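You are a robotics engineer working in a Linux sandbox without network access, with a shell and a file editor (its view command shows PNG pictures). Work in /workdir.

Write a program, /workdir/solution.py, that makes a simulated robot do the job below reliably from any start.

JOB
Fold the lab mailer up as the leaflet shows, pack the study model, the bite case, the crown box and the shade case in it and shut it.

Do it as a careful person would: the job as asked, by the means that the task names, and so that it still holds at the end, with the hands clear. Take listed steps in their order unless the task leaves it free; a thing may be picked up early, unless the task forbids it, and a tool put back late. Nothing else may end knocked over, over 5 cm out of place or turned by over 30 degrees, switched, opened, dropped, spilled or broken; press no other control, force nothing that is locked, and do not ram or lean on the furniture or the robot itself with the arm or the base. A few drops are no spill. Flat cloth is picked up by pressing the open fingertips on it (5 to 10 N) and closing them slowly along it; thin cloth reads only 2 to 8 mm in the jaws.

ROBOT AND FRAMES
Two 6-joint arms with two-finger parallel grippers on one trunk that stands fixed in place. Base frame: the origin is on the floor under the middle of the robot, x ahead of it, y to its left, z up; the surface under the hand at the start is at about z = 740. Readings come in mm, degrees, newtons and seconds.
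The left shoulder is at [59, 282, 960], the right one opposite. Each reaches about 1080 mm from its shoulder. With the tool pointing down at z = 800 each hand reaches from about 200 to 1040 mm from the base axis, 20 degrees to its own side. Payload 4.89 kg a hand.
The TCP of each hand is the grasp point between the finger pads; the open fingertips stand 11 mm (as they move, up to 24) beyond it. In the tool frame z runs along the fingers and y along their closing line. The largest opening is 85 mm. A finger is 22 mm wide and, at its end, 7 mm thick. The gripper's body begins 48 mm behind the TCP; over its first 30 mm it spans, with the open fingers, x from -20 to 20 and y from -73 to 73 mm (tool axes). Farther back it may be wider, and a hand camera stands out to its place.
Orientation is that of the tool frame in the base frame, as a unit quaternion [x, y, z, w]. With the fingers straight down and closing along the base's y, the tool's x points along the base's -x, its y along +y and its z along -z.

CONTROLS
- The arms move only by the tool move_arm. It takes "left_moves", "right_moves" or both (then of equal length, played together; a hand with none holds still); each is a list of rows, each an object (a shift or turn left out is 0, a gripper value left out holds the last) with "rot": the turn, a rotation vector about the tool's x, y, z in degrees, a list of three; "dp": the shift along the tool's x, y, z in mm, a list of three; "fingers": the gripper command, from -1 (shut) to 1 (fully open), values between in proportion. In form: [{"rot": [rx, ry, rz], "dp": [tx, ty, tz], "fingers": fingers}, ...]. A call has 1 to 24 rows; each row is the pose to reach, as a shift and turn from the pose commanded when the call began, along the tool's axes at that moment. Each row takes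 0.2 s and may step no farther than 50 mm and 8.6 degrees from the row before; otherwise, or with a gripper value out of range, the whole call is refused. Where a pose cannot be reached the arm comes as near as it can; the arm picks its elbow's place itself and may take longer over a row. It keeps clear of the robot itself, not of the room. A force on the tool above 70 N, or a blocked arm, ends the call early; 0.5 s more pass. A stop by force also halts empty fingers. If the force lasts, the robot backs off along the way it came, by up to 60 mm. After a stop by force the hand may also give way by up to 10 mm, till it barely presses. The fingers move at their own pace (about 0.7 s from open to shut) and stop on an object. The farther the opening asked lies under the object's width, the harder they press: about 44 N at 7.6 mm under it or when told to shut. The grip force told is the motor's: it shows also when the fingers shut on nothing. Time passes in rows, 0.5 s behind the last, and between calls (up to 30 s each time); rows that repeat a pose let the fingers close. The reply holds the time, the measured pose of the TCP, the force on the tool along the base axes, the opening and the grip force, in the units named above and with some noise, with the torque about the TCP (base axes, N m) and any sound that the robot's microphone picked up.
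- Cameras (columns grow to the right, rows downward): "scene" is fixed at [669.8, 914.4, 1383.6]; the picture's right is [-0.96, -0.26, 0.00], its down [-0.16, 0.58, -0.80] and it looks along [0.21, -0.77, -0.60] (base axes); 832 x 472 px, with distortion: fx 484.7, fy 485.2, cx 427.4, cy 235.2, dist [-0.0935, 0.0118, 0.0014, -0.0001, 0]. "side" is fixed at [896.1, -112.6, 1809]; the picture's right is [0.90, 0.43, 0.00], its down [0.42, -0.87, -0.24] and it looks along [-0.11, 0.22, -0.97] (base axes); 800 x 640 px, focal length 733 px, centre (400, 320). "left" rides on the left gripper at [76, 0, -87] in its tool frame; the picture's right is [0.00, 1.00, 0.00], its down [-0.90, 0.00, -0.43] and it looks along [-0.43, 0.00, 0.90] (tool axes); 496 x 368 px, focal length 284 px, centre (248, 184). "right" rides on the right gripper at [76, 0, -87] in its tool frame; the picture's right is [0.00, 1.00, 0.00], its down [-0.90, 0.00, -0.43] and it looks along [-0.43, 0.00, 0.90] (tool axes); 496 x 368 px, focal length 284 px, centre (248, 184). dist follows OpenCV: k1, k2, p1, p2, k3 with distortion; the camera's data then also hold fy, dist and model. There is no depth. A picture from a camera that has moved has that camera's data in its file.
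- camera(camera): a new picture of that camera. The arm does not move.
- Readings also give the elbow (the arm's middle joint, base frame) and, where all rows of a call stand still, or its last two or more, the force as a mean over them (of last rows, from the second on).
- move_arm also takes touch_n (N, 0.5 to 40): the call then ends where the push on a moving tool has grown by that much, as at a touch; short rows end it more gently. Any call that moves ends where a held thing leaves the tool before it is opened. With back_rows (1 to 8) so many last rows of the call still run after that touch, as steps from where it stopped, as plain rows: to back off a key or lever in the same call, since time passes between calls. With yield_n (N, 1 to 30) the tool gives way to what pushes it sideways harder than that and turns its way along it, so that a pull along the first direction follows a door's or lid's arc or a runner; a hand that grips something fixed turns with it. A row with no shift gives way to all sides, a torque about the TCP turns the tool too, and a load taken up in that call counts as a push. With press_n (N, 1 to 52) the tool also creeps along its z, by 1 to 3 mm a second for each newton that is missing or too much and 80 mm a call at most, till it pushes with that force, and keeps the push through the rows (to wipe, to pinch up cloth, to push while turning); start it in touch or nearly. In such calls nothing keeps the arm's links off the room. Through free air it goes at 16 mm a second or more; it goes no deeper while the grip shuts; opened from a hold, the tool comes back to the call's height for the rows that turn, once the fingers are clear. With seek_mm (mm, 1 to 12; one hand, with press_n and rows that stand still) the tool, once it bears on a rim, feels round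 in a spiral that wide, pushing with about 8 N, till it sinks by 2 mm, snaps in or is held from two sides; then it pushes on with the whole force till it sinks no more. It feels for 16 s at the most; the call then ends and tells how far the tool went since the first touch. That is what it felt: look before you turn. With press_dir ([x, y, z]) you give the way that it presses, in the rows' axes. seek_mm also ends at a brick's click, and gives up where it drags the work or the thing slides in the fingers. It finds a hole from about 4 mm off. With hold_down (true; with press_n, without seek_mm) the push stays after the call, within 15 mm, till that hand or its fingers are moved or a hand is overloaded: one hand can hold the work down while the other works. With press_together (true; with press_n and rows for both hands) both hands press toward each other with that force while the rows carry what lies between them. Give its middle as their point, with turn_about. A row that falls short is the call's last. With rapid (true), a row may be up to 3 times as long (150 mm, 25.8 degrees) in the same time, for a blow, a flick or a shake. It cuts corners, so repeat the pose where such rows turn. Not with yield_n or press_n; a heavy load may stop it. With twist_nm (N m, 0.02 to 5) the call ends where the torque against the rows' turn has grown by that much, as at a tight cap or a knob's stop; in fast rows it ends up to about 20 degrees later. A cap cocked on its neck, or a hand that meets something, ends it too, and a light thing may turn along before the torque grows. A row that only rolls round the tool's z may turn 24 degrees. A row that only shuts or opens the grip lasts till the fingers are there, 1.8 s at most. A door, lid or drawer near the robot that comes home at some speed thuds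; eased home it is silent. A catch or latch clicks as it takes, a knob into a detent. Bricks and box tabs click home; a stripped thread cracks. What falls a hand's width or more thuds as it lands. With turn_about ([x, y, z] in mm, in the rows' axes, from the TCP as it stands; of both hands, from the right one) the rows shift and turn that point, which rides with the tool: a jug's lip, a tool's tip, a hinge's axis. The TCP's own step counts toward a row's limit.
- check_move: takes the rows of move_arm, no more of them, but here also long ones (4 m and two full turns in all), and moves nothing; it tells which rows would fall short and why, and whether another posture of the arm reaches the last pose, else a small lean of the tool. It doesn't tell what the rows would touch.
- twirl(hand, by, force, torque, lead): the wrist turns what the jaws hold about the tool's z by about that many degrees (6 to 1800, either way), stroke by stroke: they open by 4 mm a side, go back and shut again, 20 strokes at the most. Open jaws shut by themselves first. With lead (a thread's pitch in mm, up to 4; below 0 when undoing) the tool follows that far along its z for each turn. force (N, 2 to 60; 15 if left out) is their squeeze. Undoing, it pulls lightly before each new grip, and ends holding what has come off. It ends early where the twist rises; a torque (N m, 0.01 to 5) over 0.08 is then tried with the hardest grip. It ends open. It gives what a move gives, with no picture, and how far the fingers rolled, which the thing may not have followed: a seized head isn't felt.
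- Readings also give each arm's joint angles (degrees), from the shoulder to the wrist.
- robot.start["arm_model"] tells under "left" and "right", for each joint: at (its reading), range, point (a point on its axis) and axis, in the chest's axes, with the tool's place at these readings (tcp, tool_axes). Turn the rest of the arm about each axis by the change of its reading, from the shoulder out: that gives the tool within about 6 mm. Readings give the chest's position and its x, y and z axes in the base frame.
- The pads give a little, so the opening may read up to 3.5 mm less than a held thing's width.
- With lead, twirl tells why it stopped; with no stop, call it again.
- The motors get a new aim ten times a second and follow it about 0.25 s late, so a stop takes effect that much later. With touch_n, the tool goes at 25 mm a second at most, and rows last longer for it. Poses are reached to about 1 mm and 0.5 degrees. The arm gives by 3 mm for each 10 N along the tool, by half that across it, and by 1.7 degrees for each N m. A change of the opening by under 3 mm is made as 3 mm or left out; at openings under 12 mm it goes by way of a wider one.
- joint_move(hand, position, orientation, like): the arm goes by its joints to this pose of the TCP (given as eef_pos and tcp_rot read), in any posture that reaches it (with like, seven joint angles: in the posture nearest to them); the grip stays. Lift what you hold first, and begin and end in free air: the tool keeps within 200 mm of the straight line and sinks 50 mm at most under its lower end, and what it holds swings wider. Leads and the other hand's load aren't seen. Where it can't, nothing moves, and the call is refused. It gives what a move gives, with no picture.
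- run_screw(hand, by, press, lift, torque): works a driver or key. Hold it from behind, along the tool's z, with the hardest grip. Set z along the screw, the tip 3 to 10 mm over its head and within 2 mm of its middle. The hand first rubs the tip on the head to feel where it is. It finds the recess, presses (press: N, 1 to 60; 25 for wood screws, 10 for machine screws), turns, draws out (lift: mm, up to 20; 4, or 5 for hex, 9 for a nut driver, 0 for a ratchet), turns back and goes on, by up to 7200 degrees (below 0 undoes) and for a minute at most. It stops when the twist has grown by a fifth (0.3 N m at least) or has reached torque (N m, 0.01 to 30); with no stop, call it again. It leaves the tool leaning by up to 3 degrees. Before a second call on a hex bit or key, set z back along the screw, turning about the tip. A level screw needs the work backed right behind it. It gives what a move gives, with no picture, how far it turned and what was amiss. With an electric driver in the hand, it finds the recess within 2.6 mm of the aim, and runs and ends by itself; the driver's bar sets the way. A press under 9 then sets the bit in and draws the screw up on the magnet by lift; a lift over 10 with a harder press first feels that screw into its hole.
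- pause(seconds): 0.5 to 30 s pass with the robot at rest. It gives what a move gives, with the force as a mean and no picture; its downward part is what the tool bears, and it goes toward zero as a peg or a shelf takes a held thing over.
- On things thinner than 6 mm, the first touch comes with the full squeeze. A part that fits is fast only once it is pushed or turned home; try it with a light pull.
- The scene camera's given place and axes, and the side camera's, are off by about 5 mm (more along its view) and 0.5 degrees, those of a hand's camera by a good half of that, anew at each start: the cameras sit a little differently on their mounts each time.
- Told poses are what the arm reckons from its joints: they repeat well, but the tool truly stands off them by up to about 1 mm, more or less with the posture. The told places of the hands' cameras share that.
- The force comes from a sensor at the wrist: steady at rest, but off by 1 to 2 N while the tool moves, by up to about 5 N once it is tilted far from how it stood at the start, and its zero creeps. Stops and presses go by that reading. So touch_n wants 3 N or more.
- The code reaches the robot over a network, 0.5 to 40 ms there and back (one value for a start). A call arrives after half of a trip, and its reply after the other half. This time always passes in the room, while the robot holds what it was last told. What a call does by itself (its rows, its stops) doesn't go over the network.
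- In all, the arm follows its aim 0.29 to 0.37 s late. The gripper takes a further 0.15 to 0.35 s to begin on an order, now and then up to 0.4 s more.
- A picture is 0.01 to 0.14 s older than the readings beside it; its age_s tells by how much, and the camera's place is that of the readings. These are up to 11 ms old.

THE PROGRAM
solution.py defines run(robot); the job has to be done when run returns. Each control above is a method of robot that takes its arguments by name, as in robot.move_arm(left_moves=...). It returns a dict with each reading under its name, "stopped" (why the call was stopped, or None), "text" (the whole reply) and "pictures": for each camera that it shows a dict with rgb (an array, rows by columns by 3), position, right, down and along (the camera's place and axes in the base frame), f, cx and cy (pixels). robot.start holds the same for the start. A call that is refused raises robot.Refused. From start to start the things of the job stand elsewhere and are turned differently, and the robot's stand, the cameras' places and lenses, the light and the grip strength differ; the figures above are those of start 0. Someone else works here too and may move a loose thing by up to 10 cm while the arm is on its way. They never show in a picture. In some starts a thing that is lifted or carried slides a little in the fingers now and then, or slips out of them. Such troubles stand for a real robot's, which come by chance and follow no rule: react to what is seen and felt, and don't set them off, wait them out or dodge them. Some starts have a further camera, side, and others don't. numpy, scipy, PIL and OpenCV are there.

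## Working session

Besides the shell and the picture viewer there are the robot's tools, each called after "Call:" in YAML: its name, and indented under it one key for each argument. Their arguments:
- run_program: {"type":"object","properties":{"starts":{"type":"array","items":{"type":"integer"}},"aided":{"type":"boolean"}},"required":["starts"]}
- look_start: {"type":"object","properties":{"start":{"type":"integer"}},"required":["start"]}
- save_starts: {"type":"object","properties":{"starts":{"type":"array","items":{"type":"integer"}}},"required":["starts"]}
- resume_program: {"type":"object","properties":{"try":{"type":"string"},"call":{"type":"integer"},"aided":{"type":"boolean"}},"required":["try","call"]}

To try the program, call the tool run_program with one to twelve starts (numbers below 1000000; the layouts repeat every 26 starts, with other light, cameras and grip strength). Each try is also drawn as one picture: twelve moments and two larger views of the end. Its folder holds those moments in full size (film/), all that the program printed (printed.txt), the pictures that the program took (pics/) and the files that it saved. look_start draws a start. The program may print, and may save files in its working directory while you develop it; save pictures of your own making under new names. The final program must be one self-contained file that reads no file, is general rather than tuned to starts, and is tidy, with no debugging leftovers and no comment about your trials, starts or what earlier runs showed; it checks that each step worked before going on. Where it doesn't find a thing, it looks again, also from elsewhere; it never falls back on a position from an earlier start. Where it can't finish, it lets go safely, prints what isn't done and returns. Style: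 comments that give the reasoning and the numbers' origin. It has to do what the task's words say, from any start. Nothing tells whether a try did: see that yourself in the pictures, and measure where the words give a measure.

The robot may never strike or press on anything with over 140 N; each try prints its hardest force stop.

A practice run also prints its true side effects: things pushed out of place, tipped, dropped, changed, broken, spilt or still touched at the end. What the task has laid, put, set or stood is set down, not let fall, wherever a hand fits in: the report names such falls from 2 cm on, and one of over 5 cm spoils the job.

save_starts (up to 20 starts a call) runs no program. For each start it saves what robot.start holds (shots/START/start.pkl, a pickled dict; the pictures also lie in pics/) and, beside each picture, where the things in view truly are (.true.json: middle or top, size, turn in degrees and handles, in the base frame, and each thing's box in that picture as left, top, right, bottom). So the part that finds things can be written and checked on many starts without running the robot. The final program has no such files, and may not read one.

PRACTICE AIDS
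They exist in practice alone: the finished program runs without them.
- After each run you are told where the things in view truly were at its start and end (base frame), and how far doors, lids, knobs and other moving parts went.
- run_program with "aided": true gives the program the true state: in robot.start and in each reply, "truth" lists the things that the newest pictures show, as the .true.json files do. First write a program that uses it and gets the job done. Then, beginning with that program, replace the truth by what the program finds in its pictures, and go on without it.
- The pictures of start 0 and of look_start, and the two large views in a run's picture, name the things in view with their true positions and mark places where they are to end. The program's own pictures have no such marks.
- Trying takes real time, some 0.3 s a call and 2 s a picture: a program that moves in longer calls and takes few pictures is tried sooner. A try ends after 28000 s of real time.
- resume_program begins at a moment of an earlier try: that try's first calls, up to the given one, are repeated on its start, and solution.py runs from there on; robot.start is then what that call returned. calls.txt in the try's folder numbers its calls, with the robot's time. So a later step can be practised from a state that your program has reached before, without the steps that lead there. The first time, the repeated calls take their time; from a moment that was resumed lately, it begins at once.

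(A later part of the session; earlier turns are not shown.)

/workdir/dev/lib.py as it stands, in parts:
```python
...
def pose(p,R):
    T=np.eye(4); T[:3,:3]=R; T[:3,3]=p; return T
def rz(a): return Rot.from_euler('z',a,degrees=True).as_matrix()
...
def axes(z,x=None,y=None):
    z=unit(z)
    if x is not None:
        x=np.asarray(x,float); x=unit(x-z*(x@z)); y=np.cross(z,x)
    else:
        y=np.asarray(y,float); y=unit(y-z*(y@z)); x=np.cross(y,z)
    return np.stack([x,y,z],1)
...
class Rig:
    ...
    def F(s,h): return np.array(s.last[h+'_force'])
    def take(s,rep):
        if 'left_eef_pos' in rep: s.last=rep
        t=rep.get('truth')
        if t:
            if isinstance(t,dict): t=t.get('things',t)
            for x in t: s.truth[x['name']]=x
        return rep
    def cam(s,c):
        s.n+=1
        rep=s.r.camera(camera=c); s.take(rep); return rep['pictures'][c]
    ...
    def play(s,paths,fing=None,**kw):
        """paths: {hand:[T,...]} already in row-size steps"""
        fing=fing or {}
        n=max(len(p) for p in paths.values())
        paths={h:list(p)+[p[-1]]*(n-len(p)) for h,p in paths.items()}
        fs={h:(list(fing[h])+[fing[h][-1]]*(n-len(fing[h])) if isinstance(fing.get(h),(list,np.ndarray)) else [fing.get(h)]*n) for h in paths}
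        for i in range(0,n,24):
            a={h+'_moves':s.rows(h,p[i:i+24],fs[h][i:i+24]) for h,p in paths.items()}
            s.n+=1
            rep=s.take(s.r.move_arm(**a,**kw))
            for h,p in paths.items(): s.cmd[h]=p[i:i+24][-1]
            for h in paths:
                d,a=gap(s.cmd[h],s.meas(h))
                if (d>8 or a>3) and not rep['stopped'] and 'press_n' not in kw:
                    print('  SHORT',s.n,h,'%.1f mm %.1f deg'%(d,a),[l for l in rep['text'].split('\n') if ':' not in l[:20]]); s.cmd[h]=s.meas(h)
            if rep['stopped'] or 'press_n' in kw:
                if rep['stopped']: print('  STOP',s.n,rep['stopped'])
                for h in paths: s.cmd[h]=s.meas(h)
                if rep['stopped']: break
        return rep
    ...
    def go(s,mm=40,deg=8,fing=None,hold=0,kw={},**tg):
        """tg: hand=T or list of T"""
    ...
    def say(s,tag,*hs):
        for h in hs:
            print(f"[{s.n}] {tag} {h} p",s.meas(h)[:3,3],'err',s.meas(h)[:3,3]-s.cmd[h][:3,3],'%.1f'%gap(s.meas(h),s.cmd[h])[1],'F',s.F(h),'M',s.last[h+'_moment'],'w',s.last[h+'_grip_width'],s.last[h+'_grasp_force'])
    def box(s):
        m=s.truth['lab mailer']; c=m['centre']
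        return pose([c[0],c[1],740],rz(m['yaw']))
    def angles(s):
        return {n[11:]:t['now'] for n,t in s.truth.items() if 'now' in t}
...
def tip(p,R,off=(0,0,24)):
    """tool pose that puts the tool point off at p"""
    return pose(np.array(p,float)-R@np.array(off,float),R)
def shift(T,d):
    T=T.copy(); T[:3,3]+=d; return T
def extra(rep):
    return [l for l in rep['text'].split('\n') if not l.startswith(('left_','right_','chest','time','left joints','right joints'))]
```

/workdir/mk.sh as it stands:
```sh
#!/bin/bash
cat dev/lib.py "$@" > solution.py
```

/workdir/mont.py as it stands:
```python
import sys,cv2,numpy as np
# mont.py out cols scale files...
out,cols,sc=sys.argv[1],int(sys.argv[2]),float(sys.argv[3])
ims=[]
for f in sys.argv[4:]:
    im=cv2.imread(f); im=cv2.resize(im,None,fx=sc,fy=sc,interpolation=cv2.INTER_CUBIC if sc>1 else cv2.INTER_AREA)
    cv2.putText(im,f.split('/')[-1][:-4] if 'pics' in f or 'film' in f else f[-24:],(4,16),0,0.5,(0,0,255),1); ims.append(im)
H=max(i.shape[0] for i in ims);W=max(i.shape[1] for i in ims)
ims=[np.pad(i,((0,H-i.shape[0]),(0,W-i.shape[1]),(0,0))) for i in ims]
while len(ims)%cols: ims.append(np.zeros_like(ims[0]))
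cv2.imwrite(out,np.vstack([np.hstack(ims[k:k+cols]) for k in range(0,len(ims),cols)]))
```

Call:
run_program:
  starts: [23]
  aided: true

```text
start 23: the program ran to its end; ended at 90 s after 60 calls; force stops 0; side effects: none; picture: runs/005_start23/film.png
truly, at the start (base frame, mm): lab mailer middle [737.0, 18.0, 741.0], turned -109.0 degrees; study model middle [789.0, -324.0, 759.0], turned -22.0 degrees; lab mailer inside top [741.0, 17.0, 743.0], turned -109.0 degrees; bite case middle [868.0, -357.0, 758.0], turned -22.0 degrees; crown box middle [816.0, -250.0, 756.0], turned -22.0 degrees; shade case middle [896.0, -287.0, 755.0], turned -22.0 degrees; lab mailer front wall middle [655.0, 46.0, 741.0], turned to 0.0 degrees (shut 90.0, open 0.0); lab mailer left front ear middle [695.0, 159.0, 741.0], turned to -0.0 degrees (shut 90.0, open 0.0); lab mailer right front ear middle [618.0, -68.0, 741.0], turned to -0.0 degrees (shut 90.0, open 0.0); lab mailer left outer wall middle [779.0, 140.0, 741.0], turned to -0.0 degrees (shut 90.0, open 0.0); lab mailer right inner wall middle [675.0, -168.0, 741.0], turned to 0.0 degrees (shut 90.0, open 0.0); lab mailer left wall top middle [789.0, 172.0, 741.0], turned to 0.0 degrees (shut 90.0, open 0.0); lab mailer left inner wall middle [800.0, 204.0, 741.0], turned to 0.0 degrees (shut 90.0, open 0.0); lab mailer right outer wall middle [696.0, -104.0, 741.0], turned to -0.0 degrees (shut 90.0, open 0.0); lab mailer right wall top middle [685.0, -136.0, 741.0], turned to 0.0 degrees (shut 90.0, open 0.0); lab mailer back wall middle [820.0, -10.0, 741.0], turned to -0.0 degrees (shut 90.0, open 0.0)
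truly, at the end (base frame, mm): lab mailer middle [737.0, 18.0, 741.0], turned -109.0 degrees; study model middle [789.0, -324.0, 759.0], turned -22.0 degrees; lab mailer inside top [741.0, 17.0, 743.0], turned -109.0 degrees; bite case middle [868.0, -357.0, 758.0], turned -22.0 degrees; crown box middle [816.0, -250.0, 756.0], turned -22.0 degrees; shade case middle [896.0, -287.0, 755.0], turned -22.0 degrees; lab mailer front wall middle [655.0, 46.0, 741.0], turned to 0.0 degrees (shut 90.0, open 0.0); lab mailer left front ear middle [695.0, 159.0, 741.0], turned to -0.0 degrees (shut 90.0, open 0.0); lab mailer left outer wall middle [779.0, 140.0, 741.0], turned to -0.0 degrees (shut 90.0, open 0.0); lab mailer right front ear middle [618.0, -68.0, 741.0], turned to -0.0 degrees (shut 90.0, open 0.0); lab mailer left wall top middle [789.0, 172.0, 741.0], turned to 0.0 degrees (shut 90.0, open 0.0); lab mailer back wall middle [820.0, -10.0, 741.0], turned to -0.0 degrees (shut 90.0, open 0.0); lab mailer left inner wall middle [800.0, 204.0, 741.0], turned to 0.0 degrees (shut 90.0, open 0.0); lab mailer right outer wall middle [696.0, -104.0, 741.0], turned to -0.0 degrees (shut 90.0, open 0.0); lab mailer left back ear middle [857.0, 104.0, 741.0], turned to 0.0 degrees (shut 90.0, open 0.0); lab mailer right wall top middle [685.0, -136.0, 741.0], turned to 0.0 degrees (shut 90.0, open 0.0)
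truly, parts that move: lab mailer front wall turns from 90 (shut) to 0 (open) degrees: 0 at the start, 0 to 0 on the way, 0 at the end; lab mailer left front ear turns from 90 (shut) to 0 (open) degrees: -0 at the start, -0 to -0 on the way, -0 at the end; lab mailer right front ear turns from 90 (shut) to 0 (open) degrees: -0 at the start, -0 to -0 on the way, -0 at the end; lab mailer left outer wall turns from 90 (shut) to 0 (open) degrees: -0 at the start, -0 to -0 on the way, -0 at the end; lab mailer right inner wall turns from 90 (shut) to 0 (open) degrees: 0 at the start, 0 to 0 on the way, 0 at the end; lab mailer left wall top turns from 90 (shut) to 0 (open) degrees: 0 at the start, 0 to 0 on the way, 0 at the end; lab mailer left inner wall turns from 90 (shut) to 0 (open) degrees: 0 at the start, 0 to 0 on the way, 0 at the end; lab mailer right outer wall turns from 90 (shut) to 0 (open) degrees: -0 at the start, -0 to -0 on the way, -0 at the end
s the tool got
[1, 0, 0] -24 h=1.52 [0.9 0.4 0.1] [-0.07, 0.11, -0.09]
  STOP 19 stopped in row 12 (left hand): the force on the tool changed by as much as was asked; the commanded pose now lies on the row's line, as far along as the tool got
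[1, 0, 0] -32 h=2.21 [1.2 1.3 0.4] [-0.13, 0.14, -0.15]
  STOP 23 stopped in row 11 (left hand): the force on the tool changed by as much as was asked; the commanded pose now lies on the row's line, as far along as the tool got
[1, 0, 0] -45 h=3.16 [1.6 1.7 0.5] [-0.21, 0.18, -0.24]
  STOP 27 stopped in row 9 (left hand): the force on the tool changed by as much as was asked; the commanded pose now lies on the row's line, as far along as the tool got
[1, 0, 0] -55 h=5.08 [1.7 2.  0.7] [-0.14, 0.15, -0.31]
  STOP 31 stopped in row 12 (left hand): the force on the tool changed by as much as was asked; the commanded pose now lies on the row's line, as far along as the tool got
[0, 1, 0] -8 h=1.42 [ 0.5  0.  -0.2] [0.02, 0.04, 0.01]
  STOP 35 stopped in row 11 (left hand): the force on the tool changed by as much as was asked; the commanded pose now lies on the row's line, as far along as the tool got
[0, 1, 0] -16 h=2.94 [ 0.2  0.3 -1. ] [-0.03, -0.02, -0.03]
  STOP 39 stopped in row 10 (left hand): the force on the tool changed by as much as was asked; the commanded pose now lies on the row's line, as far along as the tool got
[0, 1, 0] -24 h=4.34 [ 0.5  0.4 -1.4] [-0.06, -0.01, -0.06]
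  STOP 43 stopped in row 9 (left hand): the force on the tool changed by as much as was asked; the commanded pose now lies on the row's line, as far along as the tool got
[0, 1, 0] -32 h=5.78 [ 0.9  0.7 -1.9] [-0.08, -0.03, -0.09]
  STOP 47 stopped in row 8 (left hand): the force on the tool changed by as much as was asked; the commanded pose now lies on the row's line, as far along as the tool got
[0, 1, 0] -45 h=7.56 [ 1.   1.  -2.5] [-0.1, -0.21, -0.18]
  STOP 51 stopped in row 7 (left hand): the force on the tool changed by as much as was asked; the commanded pose now lies on the row's line, as far along as the tool got
[0, 1, 0] -60 h=9.29 [ 1.6  1.9 -2.6] [-0.16, -0.2, -0.31]
  SHORT 55 right 72.0 mm 17.9 deg ['right hand out of reach, approached as far as the arm can: row 15 (row 15: joint 4 at its end (1 is at the shoulder); short by 7.0 mm and 2.0 degrees)', "right joints allow a turn about the tool's z of: [270.0, -70.0]"]
[55] r right p [673.3  65.4 895.7] err [0. 0. 0.] 0.0 F [-0.7  5.5  4.9] M [-0.49, -0.17, 0.13] w 85.2 0.1
```

```bash
cd /workdir; grep "h=" runs/005_start23/printed.txt; ls runs/005_start23/pics/*right.png; python3 mont.py v/a.png 3 1.3 $(ls runs/005_start23/pics/*right.png | tail -3)
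```

```text
[1, 0, 0] 0 h=-0.10 [-0.3 -0.3  0.2] [0.04, -0.03, 0.01]
[1, 0, 0] -8 h=0.24 [0.1 0.3 0.6] [-0.02, 0.02, 0.0]
[1, 0, 0] -16 h=1.03 [0.8 0.6 0.3] [-0.07, 0.1, -0.07]
[1, 0, 0] -24 h=1.52 [0.9 0.4 0.1] [-0.07, 0.11, -0.09]
[1, 0, 0] -32 h=2.21 [1.2 1.3 0.4] [-0.13, 0.14, -0.15]
[1, 0, 0] -45 h=3.16 [1.6 1.7 0.5] [-0.21, 0.18, -0.24]
[1, 0, 0] -55 h=5.08 [1.7 2.  0.7] [-0.14, 0.15, -0.31]
[0, 1, 0] -8 h=1.42 [ 0.5  0.  -0.2] [0.02, 0.04, 0.01]
[0, 1, 0] -16 h=2.94 [ 0.2  0.3 -1. ] [-0.03, -0.02, -0.03]
[0, 1, 0] -24 h=4.34 [ 0.5  0.4 -1.4] [-0.06, -0.01, -0.06]
[0, 1, 0] -32 h=5.78 [ 0.9  0.7 -1.9] [-0.08, -0.03, -0.09]
[0, 1, 0] -45 h=7.56 [ 1.   1.  -2.5] [-0.1, -0.21, -0.18]
[0, 1, 0] -60 h=9.29 [ 1.6  1.9 -2.6] [-0.16, -0.2, -0.31]
runs/005_start23/pics/000_right.png
runs/005_start23/pics/070_right.png
runs/005_start23/pics/072_right.png
runs/005_start23/pics/074_right.png
```

View /workdir/v/a.png

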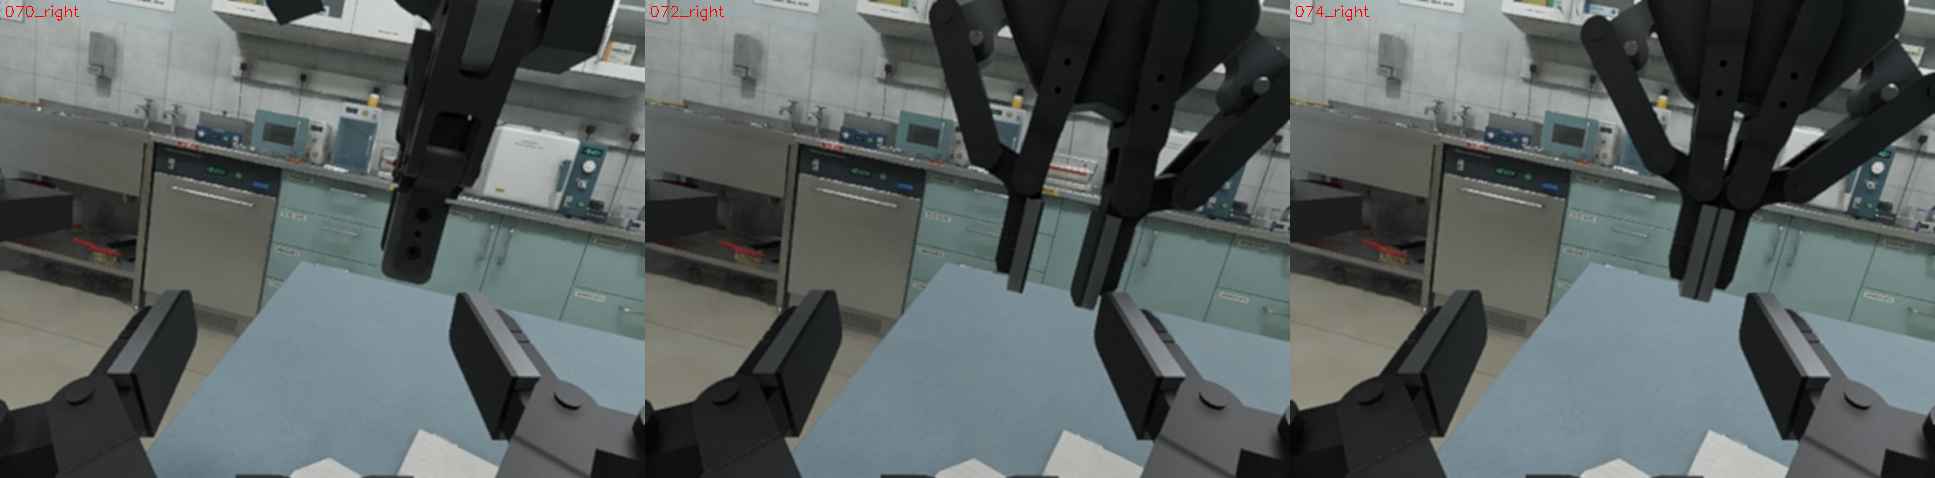

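```bash
cd /workdir; sed -i "s/if rep\['stopped'\]: print('  STOP',s.n,rep\['stopped'\])/if rep['stopped'] and 'as much as was asked' not in rep['stopped']: print('  STOP',s.n,rep['stopped'])/" dev/lib.py
cat > dev/e2.py <<'E'
def run(robot):
    g=Rig(robot)
    B=g.box(); print(B[:3,3])
    def W(x,y,z): return (B@[x,y,z,1])[:3]
    def D(x,y,z): return B[:3,:3]@[x,y,z]
    RL=axes([0,0,-1],x=D(0,-1,0))
    RR=axes(D(-0.7,-0.5,-1),x=D(1,0,0))
    g.go(left=tip(W(-50,-140,20),RL),right=tip(W(70,40,30),RR),fing={'left':-1,'right':-1})
    r=g.go(left=tip(W(-50,-140,-5),RL),mm=2,kw=dict(touch_n=4)); g.say('table','left')
    r=g.go(right=tip(W(70,40,9),RR)); 
    r=g.play({'right':[g.cmd['right']]*10},press_n=20,hold_down=True,press_dir=(RR.T@[0,0,-1]).tolist()); g.say('hold','right'); print(extra(r))
    g.go(left=shift(g.cmd['left'],D(0,8,0.2)),mm=3)
    for i in range(16):
        g.go(left=shift(g.cmd['left'],D(0,1,0))); 
        g.say('in %d'%i,'left')
        if g.F('left')@D(0,-1,0)>5: break
    P0=g.cmd['left']
    for a in [2,4,6,9,12,16,20,25,30]:
        g.go(left=shift(P0,D(0,61*(1-np.cos(np.radians(a))),61*np.sin(np.radians(a)))))
        g.say('a %d'%a,'left'); print(g.angles().get('front wall'),g.truth['lab mailer']['centre'])
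    g.cam('scene'); print(g.angles())
E
./mk.sh dev/e2.py
```

```text
(no output)
```

Call:
run_program:
  starts: [23]
  aided: true

```text
start 23: the program ran to its end; ended at 33 s after 31 calls; force stops 0; side effects: lab mailer is still touched; picture: runs/006_start23/film.png
truly, at the start (base frame, mm): lab mailer middle [737.0, 18.0, 741.0], turned -109.0 degrees; study model middle [789.0, -324.0, 759.0], turned -22.0 degrees; lab mailer inside top [741.0, 17.0, 743.0], turned -109.0 degrees; bite case middle [868.0, -357.0, 758.0], turned -22.0 degrees; crown box middle [816.0, -250.0, 756.0], turned -22.0 degrees; shade case middle [896.0, -287.0, 755.0], turned -22.0 degrees; lab mailer front wall middle [655.0, 46.0, 741.0], turned to 0.0 degrees (shut 90.0, open 0.0); lab mailer left front ear middle [695.0, 159.0, 741.0], turned to -0.0 degrees (shut 90.0, open 0.0); lab mailer right front ear middle [618.0, -68.0, 741.0], turned to -0.0 degrees (shut 90.0, open 0.0); lab mailer left outer wall middle [779.0, 140.0, 741.0], turned to -0.0 degrees (shut 90.0, open 0.0); lab mailer right inner wall middle [675.0, -168.0, 741.0], turned to 0.0 degrees (shut 90.0, open 0.0); lab mailer left wall top middle [789.0, 172.0, 741.0], turned to 0.0 degrees (shut 90.0, open 0.0); lab mailer left inner wall middle [800.0, 204.0, 741.0], turned to 0.0 degrees (shut 90.0, open 0.0); lab mailer right outer wall middle [696.0, -104.0, 741.0], turned to -0.0 degrees (shut 90.0, open 0.0); lab mailer right wall top middle [685.0, -136.0, 741.0], turned to 0.0 degrees (shut 90.0, open 0.0); lab mailer back wall middle [820.0, -10.0, 741.0], turned to -0.0 degrees (shut 90.0, open 0.0)
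truly, at the end (base frame, mm): lab mailer middle [747.0, 18.0, 741.0], turned -113.0 degrees; study model middle [789.0, -324.0, 759.0], turned -22.0 degrees; lab mailer inside top [750.0, 17.0, 743.0], turned -113.0 degrees; bite case middle [868.0, -357.0, 758.0], turned -22.0 degrees; crown box middle [816.0, -250.0, 756.0], turned -22.0 degrees; shade case middle [896.0, -287.0, 755.0], turned -22.0 degrees; lab mailer right back ear middle [778.0, -125.0, 742.0], turned to 0.0 degrees (shut 90.0, open 0.0); lab mailer right outer wall middle [696.0, -100.0, 742.0], turned to 0.0 degrees (shut 90.0, open 0.0); lab mailer front wall middle [667.0, 53.0, 742.0], turned to 1.0 degrees (shut 90.0, open 0.0); lab mailer back wall middle [827.0, -16.0, 741.0], turned to 0.0 degrees (shut 90.0, open 0.0); lab mailer right wall top middle [683.0, -131.0, 742.0], turned to -0.0 degrees (shut 90.0, open 0.0); lab mailer left front ear middle [715.0, 162.0, 742.0], turned to 0.0 degrees (shut 90.0, open 0.0); lab mailer right inner wall middle [669.0, -162.0, 742.0], turned to -0.0 degrees (shut 90.0, open 0.0); lab mailer right lid wing middle [863.0, -150.0, 742.0], turned to 0.0 degrees (shut 90.0, open 0.0); lab mailer right front ear middle [621.0, -58.0, 742.0], turned to 0.0 degrees (shut 90.0, open 0.0); lab mailer lid middle [905.0, -49.0, 742.0], turned to -0.0 degrees (shut 90.0, open 0.0)
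truly, parts that move: lab mailer front wall turns from 90 (shut) to 0 (open) degrees: 0 at the start, 0 to 2 on the way, 1 at the end; lab mailer left front ear turns from 90 (shut) to 0 (open) degrees: -0 at the start, -0 to -0 on the way, 0 at the end; lab mailer right front ear turns from 90 (shut) to 0 (open) degrees: -0 at the start, -0 to -0 on the way, 0 at the end; lab mailer left outer wall turns from 90 (shut) to 0 (open) degrees: -0 at the start, -0 to -0 on the way, -0 at the end; lab mailer right inner wall turns from 90 (shut) to 0 (open) degrees: 0 at the start, 0 to 0 on the way, -0 at the end; lab mailer left wall top turns from 90 (shut) to 0 (open) degrees: 0 at the start, 0 to 0 on the way, 0 at the end; lab mailer left inner wall turns from 90 (shut) to 0 (open) degrees: 0 at the start, 0 to 0 on the way, 0 at the end; lab mailer right outer wall turns from 90 (shut) to 0 (open) degrees: -0 at the start, -0 to -0 on the way, 0 at the end
 F [-3.6  2.   0.9] M [0.05, -0.02, -0.01] w 0.0 16.1
[14] in 8 left p [635.8 105.7 764.2] err [-1.   0.4  0.2] 0.2 F [-3.3  2.2  0.2] M [0.08, 0.02, -0.02] w 0.0 20.5
[15] in 9 left p [636.7 105.4 764.2] err [-1.   0.5  0.2] 0.3 F [-3.4  2.4  0.7] M [0.08, 0.01, 0.0] w 0.0 20.5
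[16] in 10 left p [637.7 104.8 764.5] err [-1.   0.2  0.5] 0.2 F [-3.1  2.4  0.1] M [0.07, 0.04, -0.01] w 0.0 20.7
[17] in 11 left p [638.6 104.7 764.6] err [-1.   0.4  0.6] 0.3 F [-3.3  2.5  0.2] M [0.07, 0.04, 0.01] w 0.0 20.2
[18] in 12 left p [639.4 104.2 764.1] err [-1.2  0.2  0.1] 0.3 F [-4.1  2.2  1.4] M [0.07, 0.04, -0.01] w 0.0 20.7
[19] in 13 left p [639.9 104.1 764. ] err [-1.6  0.5  0. ] 0.3 F [-3.9  2.9  0.8] M [0.1, 0.02, 0.01] w 0.0 20.1
[20] in 14 left p [641.2 104.  764.1] err [-1.2  0.7  0.1] 0.3 F [-3.6  2.4  0.6] M [0.14, 0.06, 0.01] w 0.0 20.3
[21] in 15 left p [641.9 103.8 764.4] err [-1.5  0.8  0.4] 0.3 F [-3.8  3.   0.5] M [0.08, 0.04, 0.0] w 0.0 20.6
[22] a 2 left p [642.7 103.7 766.1] err [-0.7  0.7 -0. ] 0.3 F [-2.9  2.6 -0.2] M [0.0, 0.05, 0.0] w 0.0 20.8
0.8 [746.0, 18.0, 741.0]
[23] a 4 left p [642.6 103.3 767.9] err [-0.9  0.4 -0.4] 0.2 F [-1.7  1.7 -0.7] M [0.03, 0.02, 0.0] w 0.0 20.4
2.0 [746.0, 18.0, 742.0]
[24] a 6 left p [644.1 102.6 770.6] err [ 0.4 -0.3  0.2] 0.0 F [ 0.  -0.2 -0.2] M [0.03, -0.01, -0.02] w 0.0 20.4
1.0 [747.0, 18.0, 741.0]
[25] a 9 left p [643.4 102.6 773.7] err [-0.7 -0.1  0.2] 0.0 F [ 0.  -0.2 -0.2] M [0.05, -0.02, -0.01] w 0.0 20.3
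1.0 [747.0, 18.0, 741.0]
[26] a 12 left p [644.4 102.5 777.2] err [-0.3 -0.1  0.5] 0.0 F [ 0.2 -0.5 -0.2] M [0.07, 0.01, -0.01] w 0.0 20.6
1.0 [747.0, 18.0, 741.0]
[27] a 16 left p [645.6 102.2 781.3] err [-0.  -0.   0.5] 0.0 F [-0.4 -0.1 -0.1] M [0.02, -0.06, -0.02] w 0.0 20.8
1.0 [747.0, 18.0, 741.0]
[28] a 20 left p [646.6 102.1 785.2] err [-0.3  0.3  0.3] 0.0 F [-0.1 -0.2 -0.3] M [0.01, -0.01, -0.01] w 0.0 20.5
1.0 [747.0, 18.0, 741.0]
[29] a 25 left p [648.3 101.3 789.7] err [-0.5  0.2 -0.1] 0.0 F [ 0.1 -0.2  0.2] M [0.01, 0.03, -0.03] w 0.0 20.4
1.0 [747.0, 18.0, 741.0]
[30] a 30 left p [650.8 100.5 794.3] err [-0.3  0.2 -0.2] 0.0 F [ 0.4 -0.4 -0.2] M [0.04, 0.06, -0.02] w 0.0 21.1
1.0 [747.0, 18.0, 741.0]
{'front wall': 1.0, 'left front ear': 0.0, 'right front ear': 0.0, 'left outer wall': -0.0, 'right inner wall': -0.0, 'left wall top': 0.0, 'left inner wall': 0.0, 'right outer wall': 0.0, 'right wall top': -0.0, 'back wall': 0.0, 'right back ear': 0.0, 'right lid wing': 0.0, 'lid': -0.0}
```

```bash
cd /workdir; cat $(ls -d runs/* | tail -1)/printed.txt | head -40
```

```text
[737.  18. 740.]
[2] table left p [620.7 110.8 763.8] err [0. 0. 0.] 0.0 F [-0.5 -0.5  0.7] M [0.1, -0.06, 0.02] w 0.0 20.7
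[4] hold right p [757.3 -76.3 766.6] err [0. 0. 0.] 0.0 F [-6.1  2.1 19.7] M [-0.26, 0.11, 0.05] w 0.0 20.8
[]
[6] in 0 left p [629.  108.  763.8] err [-0.2  0.1 -0.2] 0.0 F [-0.3  0.1 -0.2] M [-0.01, -0.07, 0.01] w 0.0 20.8
[7] in 1 left p [629.9 107.9 764.2] err [-0.3  0.4  0.2] 0.0 F [-0.3 -0.1 -0.2] M [-0.01, -0.05, 0.0] w 0.0 20.5
[8] in 2 left p [630.9 107.7 764.4] err [-0.2  0.5  0.4] 0.0 F [-0.5 -0.4 -0.1] M [0.04, -0.09, 0.0] w 0.0 20.7
[9] in 3 left p [631.7 106.6 764.3] err [-0.3 -0.3  0.3] 0.0 F [-0.7 -0.3 -0.3] M [0.03, 0.02, -0.01] w 0.0 20.2
[10] in 4 left p [632.5 106.8 764.4] err [-0.5  0.2  0.4] 0.1 F [-2.2  0.7 -0.1] M [0.07, -0.01, -0.01] w 0.0 15.6
[11] in 5 left p [632.8 106.8 764.3] err [-1.1  0.6  0.3] 0.3 F [-4.   1.5  1.4] M [0.04, -0.03, 0.01] w 0.0 16.3
[12] in 6 left p [633.6 106.6 764.7] err [-1.3  0.7  0.7] 0.2 F [-3.3  1.9  0.1] M [0.07, -0.04, 0.0] w 0.0 15.8
[13] in 7 left p [634.6 106.  763.9] err [-1.2  0.4 -0.1] 0.2 F [-3.6  2.   0.9] M [0.05, -0.02, -0.01] w 0.0 16.1
[14] in 8 left p [635.8 105.7 764.2] err [-1.   0.4  0.2] 0.2 F [-3.3  2.2  0.2] M [0.08, 0.02, -0.02] w 0.0 20.5
[15] in 9 left p [636.7 105.4 764.2] err [-1.   0.5  0.2] 0.3 F [-3.4  2.4  0.7] M [0.08, 0.01, 0.0] w 0.0 20.5
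[16] in 10 left p [637.7 104.8 764.5] err [-1.   0.2  0.5] 0.2 F [-3.1  2.4  0.1] M [0.07, 0.04, -0.01] w 0.0 20.7
[17] in 11 left p [638.6 104.7 764.6] err [-1.   0.4  0.6] 0.3 F [-3.3  2.5  0.2] M [0.07, 0.04, 0.01] w 0.0 20.2
[18] in 12 left p [639.4 104.2 764.1] err [-1.2  0.2  0.1] 0.3 F [-4.1  2.2  1.4] M [0.07, 0.04, -0.01] w 0.0 20.7
[19] in 13 left p [639.9 104.1 764. ] err [-1.6  0.5  0. ] 0.3 F [-3.9  2.9  0.8] M [0.1, 0.02, 0.01] w 0.0 20.1
[20] in 14 left p [641.2 104.  764.1] err [-1.2  0.7  0.1] 0.3 F [-3.6  2.4  0.6] M [0.14, 0.06, 0.01] w 0.0 20.3
[21] in 15 left p [641.9 103.8 764.4] err [-1.5  0.8  0.4] 0.3 F [-3.8  3.   0.5] M [0.08, 0.04, 0.0] w 0.0 20.6
[22] a 2 left p [642.7 103.7 766.1] err [-0.7  0.7 -0. ] 0.3 F [-2.9  2.6 -0.2] M [0.0, 0.05, 0.0] w 0.0 20.8
0.8 [746.0, 18.0, 741.0]
[23] a 4 left p [642.6 103.3 767.9] err [-0.9  0.4 -0.4] 0.2 F [-1.7  1.7 -0.7] M [0.03, 0.02, 0.0] w 0.0 20.4
2.0 [746.0, 18.0, 742.0]
[24] a 6 left p [644.1 102.6 770.6] err [ 0.4 -0.3  0.2] 0.0 F [ 0.  -0.2 -0.2] M [0.03, -0.01, -0.02] w 0.0 20.4
1.0 [747.0, 18.0, 741.0]
[25] a 9 left p [643.4 102.6 773.7] err [-0.7 -0.1  0.2] 0.0 F [ 0.  -0.2 -0.2] M [0.05, -0.02, -0.01] w 0.0 20.3
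1.0 [747.0, 18.0, 741.0]
[26] a 12 left p [644.4 102.5 777.2] err [-0.3 -0.1  0.5] 0.0 F [ 0.2 -0.5 -0.2] M [0.07, 0.01, -0.01] w 0.0 20.6
1.0 [747.0, 18.0, 741.0]
[27] a 16 left p [645.6 102.2 781.3] err [-0.  -0.   0.5] 0.0 F [-0.4 -0.1 -0.1] M [0.02, -0.06, -0.02] w 0.0 20.8
1.0 [747.0, 18.0, 741.0]
[28] a 20 left p [646.6 102.1 785.2] err [-0.3  0.3  0.3] 0.0 F [-0.1 -0.2 -0.3] M [0.01, -0.01, -0.01] w 0.0 20.5
1.0 [747.0, 18.0, 741.0]
[29] a 25 left p [648.3 101.3 789.7] err [-0.5  0.2 -0.1] 0.0 F [ 0.1 -0.2  0.2] M [0.01, 0.03, -0.03] w 0.0 20.4
1.0 [747.0, 18.0, 741.0]
[30] a 30 left p [650.8 100.5 794.3] err [-0.3  0.2 -0.2] 0.0 F [ 0.4 -0.4 -0.2] M [0.04, 0.06, -0.02] w 0.0 21.1
1.0 [747.0, 18.0, 741.0]
{'front wall': 1.0, 'left front ear': 0.0, 'right front ear': 0.0, 'left outer wall': -0.0, 'right inner wall': -0.0, 'left wall top': 0.0, 'left inner wall': 0.0, 'right outer wall': 0.0, 'right wall top': -0.0, 'back wall': 0.0, 'right back ear': 0.0, 'right lid wing': 0.0, 'lid': -0.0}
```

```bash
cd /workdir; cat > dev/e2.py <<'E'
def run(robot):
    g=Rig(robot)
    B=g.box(); print(B[:3,3])
    def W(x,y,z): return (B@[x,y,z,1])[:3]
    def D(x,y,z): return B[:3,:3]@[x,y,z]
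    RL=axes([0,0,-1],x=D(0,-1,0))
    RR=axes(D(-1.3,0,-1),x=D(1,0,0))
    g.go(left=tip(W(-40,-140,20),RL),right=tip(W(30,10,30),RR,(0,0,11)),fing={'left':-1,'right':1})
    r=g.go(left=tip(W(-40,-140,-5),RL),mm=2,kw=dict(touch_n=4)); g.say('table','left')
    r=g.go(right=tip(W(30,10,14),RR,(0,0,11))); 
    r=g.play({'right':[g.cmd['right']]*10},press_n=30,hold_down=True,press_dir=(RR.T@[0,0,-1]).tolist()); g.say('hold','right'); print(extra(r))
    g.go(left=shift(g.cmd['left'],D(0,10,0.2)),mm=3)
    for i in range(6):
        g.go(left=shift(g.cmd['left'],D(0,1,0))); 
        g.say('in %d'%i,'left')
        if g.F('left')@D(0,-1,0)>5: break
    P0=g.cmd['left']
    for a in [2,4,6,9,12,16,20,25,30,40]:
        g.go(left=shift(P0,D(0,61*(1-np.cos(np.radians(a))),61*np.sin(np.radians(a)))))
        print(a,g.angles().get('front wall'),g.truth['lab mailer']['centre'],g.F('left'))
    g.cam('scene')
    g.go(left=shift(g.cmd['left'],D(0,-30,0)),hold=4); print('released',g.angles().get('front wall'))
    r=robot.pause(seconds=10); g.take(r); print('10 s',g.angles().get('front wall'))
E
./mk.sh dev/e2.py
```

```text
(no output)
```

Call:
run_program:
  starts: [23]
  aided: true

```text
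start 23: the program ran to its end; ended at 37 s after 22 calls; force stops 0; side effects: lab mailer is still touched; lab mailer back is still touched; lab mailer right side is still touched; lab mailer right roll is still touched; picture: runs/007_start23/film.png
truly, at the start (base frame, mm): lab mailer middle [737.0, 18.0, 741.0], turned -109.0 degrees; study model middle [789.0, -324.0, 759.0], turned -22.0 degrees; lab mailer inside top [741.0, 17.0, 743.0], turned -109.0 degrees; bite case middle [868.0, -357.0, 758.0], turned -22.0 degrees; crown box middle [816.0, -250.0, 756.0], turned -22.0 degrees; shade case middle [896.0, -287.0, 755.0], turned -22.0 degrees; lab mailer front wall middle [655.0, 46.0, 741.0], turned to 0.0 degrees (shut 90.0, open 0.0); lab mailer left front ear middle [695.0, 159.0, 741.0], turned to -0.0 degrees (shut 90.0, open 0.0); lab mailer right front ear middle [618.0, -68.0, 741.0], turned to -0.0 degrees (shut 90.0, open 0.0); lab mailer left outer wall middle [779.0, 140.0, 741.0], turned to -0.0 degrees (shut 90.0, open 0.0); lab mailer right inner wall middle [675.0, -168.0, 741.0], turned to 0.0 degrees (shut 90.0, open 0.0); lab mailer left wall top middle [789.0, 172.0, 741.0], turned to 0.0 degrees (shut 90.0, open 0.0); lab mailer left inner wall middle [800.0, 204.0, 741.0], turned to 0.0 degrees (shut 90.0, open 0.0); lab mailer right outer wall middle [696.0, -104.0, 741.0], turned to -0.0 degrees (shut 90.0, open 0.0); lab mailer right wall top middle [685.0, -136.0, 741.0], turned to 0.0 degrees (shut 90.0, open 0.0); lab mailer back wall middle [820.0, -10.0, 741.0], turned to -0.0 degrees (shut 90.0, open 0.0)
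truly, at the end (base frame, mm): lab mailer middle [738.0, 18.0, 741.0], turned -109.0 degrees; study model middle [789.0, -324.0, 759.0], turned -22.0 degrees; lab mailer inside top [741.0, 17.0, 743.0], turned -109.0 degrees; bite case middle [868.0, -357.0, 758.0], turned -22.0 degrees; crown box middle [816.0, -250.0, 756.0], turned -22.0 degrees; shade case middle [896.0, -287.0, 755.0], turned -22.0 degrees; lab mailer back wall middle [820.0, -10.0, 741.0], turned to 0.0 degrees (shut 90.0, open 0.0); lab mailer front wall middle [655.0, 46.0, 742.0], turned to 0.5 degrees (shut 90.0, open 0.0); lab mailer right outer wall middle [696.0, -104.0, 741.0], turned to -0.0 degrees (shut 90.0, open 0.0); lab mailer right back ear middle [780.0, -123.0, 741.0], turned to 0.0 degrees (shut 90.0, open 0.0); lab mailer left front ear middle [695.0, 159.0, 742.0], turned to -0.0 degrees (shut 90.0, open 0.0); lab mailer right wall top middle [685.0, -136.0, 741.0], turned to 0.1 degrees (shut 90.0, open 0.0); lab mailer right front ear middle [618.0, -68.0, 742.0], turned to -0.0 degrees (shut 90.0, open 0.0); lab mailer right inner wall middle [675.0, -168.0, 742.0], turned to -0.0 degrees (shut 90.0, open 0.0); lab mailer lid middle [901.0, -37.0, 741.0], turned to -0.0 degrees (shut 90.0, open 0.0); lab mailer left outer wall middle [779.0, 140.0, 741.0], turned to 0.0 degrees (shut 90.0, open 0.0)
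truly, parts that move: lab mailer front wall turns from 90 (shut) to 0 (open) degrees: 0 at the start, 0 to 5.1 on the way, 0.5 at the end; lab mailer left front ear turns from 90 (shut) to 0 (open) degrees: -0 at the start, -0 to -0 on the way, -0 at the end; lab mailer right front ear turns from 90 (shut) to 0 (open) degrees: -0 at the start, -0 to -0 on the way, -0 at the end; lab mailer left outer wall turns from 90 (shut) to 0 (open) degrees: -0 at the start, -0 to -0 on the way, 0 at the end; lab mailer right inner wall turns from 90 (shut) to 0 (open) degrees: 0 at the start, 0 to 0 on the way, -0 at the end; lab mailer left wall top turns from 90 (shut) to 0 (open) degrees: 0 at the start, 0 to 0 on the way, 0 at the end; lab mailer left inner wall turns from 90 (shut) to 0 (open) degrees: 0 at the start, 0 to 0 on the way, 0 at the end; lab mailer right outer wall turns from 90 (shut) to 0 (open) degrees: -0 at the start, -0 to -0 on the way, -0 at the end
[737.  18. 740.]
[2] table left p [617.5 101.  763.8] err [0. 0. 0.] 0.0 F [-0.2 -0.7  1. ] M [0.09, -0.05, 0.03] w 0.0 20.7
[4] hold right p [734.5 -21.6 758. ] err [0. 0. 0.] 0.0 F [-4.9  6.  29.5] M [-1.3, 0.47, -0.51] w 85.6 0.2
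[]
[6] in 0 left p [627.5  97.9 764.5] err [-0.4  0.5  0.5] 0.0 F [-0.2  0.   0.2] M [-0.01, -0.04, 0.0] w 0.0 20.0
[7] in 1 left p [628.3  97.6 764. ] err [-0.5  0.5  0. ] 0.0 F [-0.3 -0.2  0.2] M [0.04, -0.05, -0.01] w 0.0 20.0
[8] in 2 left p [628.8  97.6 764.4] err [-1.   0.8  0.4] 0.1 F [-2.7  0.1  0. ] M [0.03, -0.03, -0.01] w 0.0 16.1
[9] in 3 left p [628.8  97.4 764.3] err [-1.9  1.   0.3] 0.3 F [-5.2  2.4  0.4] M [0.1, 0.05, 0.0] w 0.0 16.1
2 1.6 [737.0, 18.0, 741.0] [-4.9  2.4 -0.7]
4 3.2 [737.0, 18.0, 741.0] [-5.1  2.6 -1.2]
6 5.1 [737.0, 18.0, 741.0] [-5.1  2.9 -1.5]
9 0.5 [737.0, 18.0, 741.0] [-0.2 -0.3  0.3]
12 0.5 [737.0, 18.0, 741.0] [-0.1  0.1 -0.4]
16 0.5 [737.0, 18.0, 741.0] [-0.2  0.2  0. ]
20 0.5 [737.0, 18.0, 741.0] [ 0.3 -0.3 -0.4]
25 0.5 [737.0, 18.0, 741.0] [-0.1  0.2 -0.1]
30 0.5 [737.0, 18.0, 741.0] [ 0.  -0.2 -0.4]
40 0.5 [737.0, 18.0, 741.0] [-0.2 -0.3 -0.1]
released 0.5
10 s 0.5
```

```bash
cd /workdir; cat > dev/e2.py <<'E'
def run(robot):
    g=Rig(robot)
    B=g.box(); print(B[:3,3])
    def W(x,y,z): return (B@[x,y,z,1])[:3]
    def D(x,y,z): return B[:3,:3]@[x,y,z]
    RL=axes([0,0,-1],x=D(0,-1,0))
    RR=axes(D(-1.1,0,-1),x=D(1,0,0))
    g.go(left=tip(W(-60,-140,20),RL),right=tip(W(30,3,30),RR,(0,0,11)),fing={'left':-1,'right':1})
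    r=g.go(left=tip(W(-60,-140,-5),RL),mm=2,kw=dict(touch_n=4)); g.say('table','left')
    r=g.go(right=tip(W(30,3,14),RR,(0,0,11))); 
    r=g.play({'right':[g.cmd['right']]*10},press_n=45,hold_down=True,press_dir=(RR.T@[0,0,-1]).tolist()); g.say('hold','right'); print(extra(r))
    g.go(left=shift(g.cmd['left'],D(0,15.5,0)),mm=3); g.say('in','left')
    P0=g.cmd['left']
    def at(a): return shift(P0,D(0,61*(1-np.cos(np.radians(a))),61*np.sin(np.radians(a))))
    def rep(t): print(t,g.angles().get('front wall'),g.truth['lab mailer']['centre'],g.truth['lab mailer']['yaw'],B[:3,:3].T@g.F('left'))
    g.play({'left':[at(a) for a in (4,10,17,24,30)]}); rep('30')
    g.play({'left':[g.cmd['left']]*3}); rep('30')
    g.go(left=shift(g.cmd['left'],D(0,-30,0)),hold=4); rep('released')
    r=robot.pause(seconds=10); g.take(r); rep('10 s')
    # finger under the edge
    def face(a,r=45,o=0):
        a=np.radians(a); return W(-60,-56.5-r*np.cos(a)-(1.5+o)*np.sin(a),1.5+r*np.sin(a)-(1.5+o)*np.cos(a))
    R2=axes(D(0,1,-1),y=D(0,1,1)); 
    if R2[:,0]@D(-1,0,0)<0: R2=R2@rz(180)
    g.go(left=[tip(W(-60,-150,40),R2),tip(W(-60,-135,4.5),R2)])
    def on(a): return tip(face(a),R2,(0,4.4*np.sign(R2[2,1]),24))
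    g.go(left=tip(W(-60,-116,4.5),R2),mm=5); rep('under')
    for A in (30,45,60,90,110,130):
        g.go(left=[on(a) for a in np.arange(20,A+1,5)],hold=3); rep('at %d'%A)
        if A==90: g.cam('scene')
        g.go(left=[on(a) for a in np.arange(A,19,-10)],hold=3); rep('  back')
    r=robot.pause(seconds=10); g.take(r); rep('10 s')
    r=robot.pause(seconds=30); g.take(r); rep('40 s')
E
./mk.sh dev/e2.py
```

```text
(no output)
```

Call:
run_program:
  starts: [23]
  aided: true

```text
start 23: the program ran to its end; ended at 113 s after 27 calls; force stops 0; side effects: lab mailer is still touched; picture: runs/008_start23/film.png
truly, at the start (base frame, mm): lab mailer middle [737.0, 18.0, 741.0], turned -109.0 degrees; study model middle [789.0, -324.0, 759.0], turned -22.0 degrees; lab mailer inside top [741.0, 17.0, 743.0], turned -109.0 degrees; bite case middle [868.0, -357.0, 758.0], turned -22.0 degrees; crown box middle [816.0, -250.0, 756.0], turned -22.0 degrees; shade case middle [896.0, -287.0, 755.0], turned -22.0 degrees; lab mailer front wall middle [655.0, 46.0, 741.0], turned to 0.0 degrees (shut 90.0, open 0.0); lab mailer left front ear middle [695.0, 159.0, 741.0], turned to -0.0 degrees (shut 90.0, open 0.0); lab mailer right front ear middle [618.0, -68.0, 741.0], turned to -0.0 degrees (shut 90.0, open 0.0); lab mailer left outer wall middle [779.0, 140.0, 741.0], turned to -0.0 degrees (shut 90.0, open 0.0); lab mailer right inner wall middle [675.0, -168.0, 741.0], turned to 0.0 degrees (shut 90.0, open 0.0); lab mailer left wall top middle [789.0, 172.0, 741.0], turned to 0.0 degrees (shut 90.0, open 0.0); lab mailer left inner wall middle [800.0, 204.0, 741.0], turned to 0.0 degrees (shut 90.0, open 0.0); lab mailer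 right outer wall middle [696.0, -104.0, 741.0], turned to -0.0 degrees (shut 90.0, open 0.0); lab mailer right wall top middle [685.0, -136.0, 741.0], turned to 0.0 degrees (shut 90.0, open 0.0); lab mailer back wall middle [820.0, -10.0, 741.0], turned to -0.0 degrees (shut 90.0, open 0.0)
truly, at the end (base frame, mm): lab mailer middle [738.0, 18.0, 741.0], turned -109.0 degrees; study model middle [789.0, -324.0, 759.0], turned -22.0 degrees; lab mailer inside top [742.0, 17.0, 743.0], turned -109.0 degrees; bite case middle [868.0, -357.0, 758.0], turned -22.0 degrees; crown box middle [816.0, -250.0, 756.0], turned -22.0 degrees; shade case middle [896.0, -287.0, 755.0], turned -22.0 degrees; lab mailer left front ear middle [695.0, 159.0, 742.0], turned to 0.0 degrees (shut 90.0, open 0.0); lab mailer front wall middle [656.0, 46.0, 741.0], turned to 0.0 degrees (shut 90.0, open 0.0); lab mailer right outer wall middle [697.0, -104.0, 741.0], turned to 0.0 degrees (shut 90.0, open 0.0); lab mailer back wall middle [821.0, -10.0, 741.0], turned to 0.0 degrees (shut 90.0, open 0.0); lab mailer right back ear middle [781.0, -123.0, 742.0], turned to 0.0 degrees (shut 90.0, open 0.0); lab mailer right front ear middle [619.0, -69.0, 741.0], turned to 0.0 degrees (shut 90.0, open 0.0); lab mailer right wall top middle [686.0, -136.0, 742.0], turned to -0.0 degrees (shut 90.0, open 0.0); lab mailer left outer wall middle [779.0, 140.0, 742.0], turned to 0.0 degrees (shut 90.0, open 0.0); lab mailer right inner wall middle [676.0, -168.0, 742.0], turned to -0.0 degrees (shut 90.0, open 0.0); lab mailer left wall top middle [790.0, 172.0, 742.0], turned to -0.0 degrees (shut 90.0, open 0.0)
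truly, parts that move: lab mailer front wall turns from 90 (shut) to 0 (open) degrees: 0 at the start, 0 to 0 on the way, 0 at the end; lab mailer left front ear turns from 90 (shut) to 0 (open) degrees: -0 at the start, -0 to -0 on the way, 0 at the end; lab mailer right front ear turns from 90 (shut) to 0 (open) degrees: -0 at the start, -0 to -0 on the way, 0 at the end; lab mailer left outer wall turns from 90 (shut) to 0 (open) degrees: -0 at the start, -0 to -0 on the way, 0 at the end; lab mailer right inner wall turns from 90 (shut) to 0 (open) degrees: 0 at the start, 0 to 0 on the way, -0 at the end; lab mailer left wall top turns from 90 (shut) to 0 (open) degrees: 0 at the start, 0 to 0 on the way, -0 at the end; lab mailer left inner wall turns from 90 (shut) to 0 (open) degrees: 0 at the start, 0 to 0 on the way, -0 at the end; lab mailer right outer wall turns from 90 (shut) to 0 (open) degrees: -0 at the start, -0 to -0 on the way, 0 at the end
[737.  18. 740.]
[2] table left p [624.1 120.3 763.9] err [0. 0. 0.] 0.0 F [-0.3 -0.5  1. ] M [0.08, -0.08, 0.0] w 0.0 20.7
[4] hold right p [727.9 -18.9 758. ] err [0. 0. 0.] 0.0 F [-9.4  3.9 43.5] M [-0.34, 0.24, -0.43] w 85.6 1.0
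[]
[5] in left p [635.3 116.5 764.5] err [-3.5  1.2  0.6] 0.3 F [-8.2  3.8  2.8] M [0.12, 0.05, 0.02] w 0.0 15.8
30 0.0 [738.0, 18.0, 741.0] -109.0 [ 0.3 -0.1 -0.3]
30 0.0 [738.0, 18.0, 741.0] -109.0 [ 0.2 -0.3 -0.1]
released 0.0 [738.0, 18.0, 741.0] -109.0 [ 0.1  0.3 -0.1]
10 s 0.0 [738.0, 18.0, 741.0] -109.0 [ 0.1 -0.1  0.1]
under 0.0 [738.0, 18.0, 741.0] -109.0 [-1.9  1.  -3. ]
at 30 0.0 [738.0, 18.0, 741.0] -109.0 [-2.   1.1 -3.1]
  back 0.0 [738.0, 18.0, 741.0] -109.0 [-2.2  1.2 -2.7]
at 45 0.0 [738.0, 18.0, 741.0] -109.0 [-2.   0.6 -2.9]
  back 0.0 [738.0, 18.0, 741.0] -109.0 [-1.8  1.1 -2.5]
at 60 0.0 [738.0, 18.0, 741.0] -109.0 [-1.9  0.8 -2.6]
  back 0.0 [738.0, 18.0, 741.0] -109.0 [-2.2  1.1 -2.7]
at 90 0.0 [738.0, 18.0, 741.0] -109.0 [-2.1  0.6 -2.7]
  back 0.0 [738.0, 18.0, 741.0] -109.0 [-1.7  1.  -2.3]
at 110 0.0 [738.0, 18.0, 741.0] -109.0 [-1.5  0.6 -2.7]
  back 0.0 [738.0, 18.0, 741.0] -109.0 [-1.7  1.2 -2.4]
at 130 0.0 [738.0, 18.0, 741.0] -109.0 [-2.2  0.2 -2.8]
  back 0.0 [738.0, 18.0, 741.0] -109.0 [-1.9  0.8 -2.8]
10 s 0.0 [738.0, 18.0, 741.0] -109.0 [-2.   1.1 -2.5]
40 s 0.0 [738.0, 18.0, 741.0] -109.0 [-1.9  0.9 -2.5]
```

```bash
cd /workdir; cat > dev/e4.py <<'E'
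def run(robot):
    g=Rig(robot)
    B=g.box()
    def W(x,y,z): return (B@[x,y,z,1])[:3]
    def D(x,y,z): return B[:3,:3]@[x,y,z]
    def rep(t): print(t,g.angles().get('front wall'),g.truth['lab mailer']['centre'],g.truth['lab mailer']['yaw'],B[:3,:3].T@g.F('left'))
    RR=axes(D(-1.0,0,-1),x=D(1,0,0))
    g.go(right=tip(W(40,3,30),RR,(0,0,11)),fing={'right':1})
    r=g.go(right=tip(W(40,3,14),RR,(0,0,11))); 
    dn=(RR.T@[0,0,-1]).tolist()
    r=g.play({'right':[g.cmd['right']]*8},press_n=12,press_dir=dn); g.say('hold','right')
    B2=pose([655,18,740],rz(-90))
    T=B2@np.linalg.inv(B)@g.cmd['right']
    g.go(right=T,mm=8,deg=2,kw=dict(press_n=12,press_dir=dn)); g.say('dragged','right'); rep('drag')
    r=g.play({'right':[g.cmd['right']]*6},press_n=30,hold_down=True,press_dir=dn); g.say('hold','right')
    B=g.box()
    def face(a,r=45,o=0):
        a=np.radians(a); return W(-55,-56.5-r*np.cos(a)-(1.5+o)*np.sin(a),1.5+r*np.sin(a)-(1.5+o)*np.cos(a))
    R2=axes(D(0,1,-0.8),x=D(-1,0,0))
    g.go(left=[tip(W(-55,-170,80),R2),tip(W(-55,-140,-25),R2)],fing={'left':-1})
    def on(a,o=0): return tip(face(a,55,o),R2,(0,4.4*np.sign(R2[2,1]),24))
    g.go(left=on(-10),mm=5,hold=3); rep('under')
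    prev=-10
    for A in (5,10,20,30,45,60,90,110,130):
        g.go(left=[on(a) for a in np.arange(prev,A+1,5)],hold=3); rep('at %d'%A)
        if A==90: g.cam('scene')
        prev=max(-10,A-70)
        g.go(left=[on(a) for a in np.arange(A,prev-1,-5)],hold=3); rep('  back')
    r=robot.pause(seconds=10); g.take(r); rep('10 s')
    r=robot.pause(seconds=30); g.take(r); rep('40 s')
E
./mk.sh dev/e4.py
```

```text
(no output)
```

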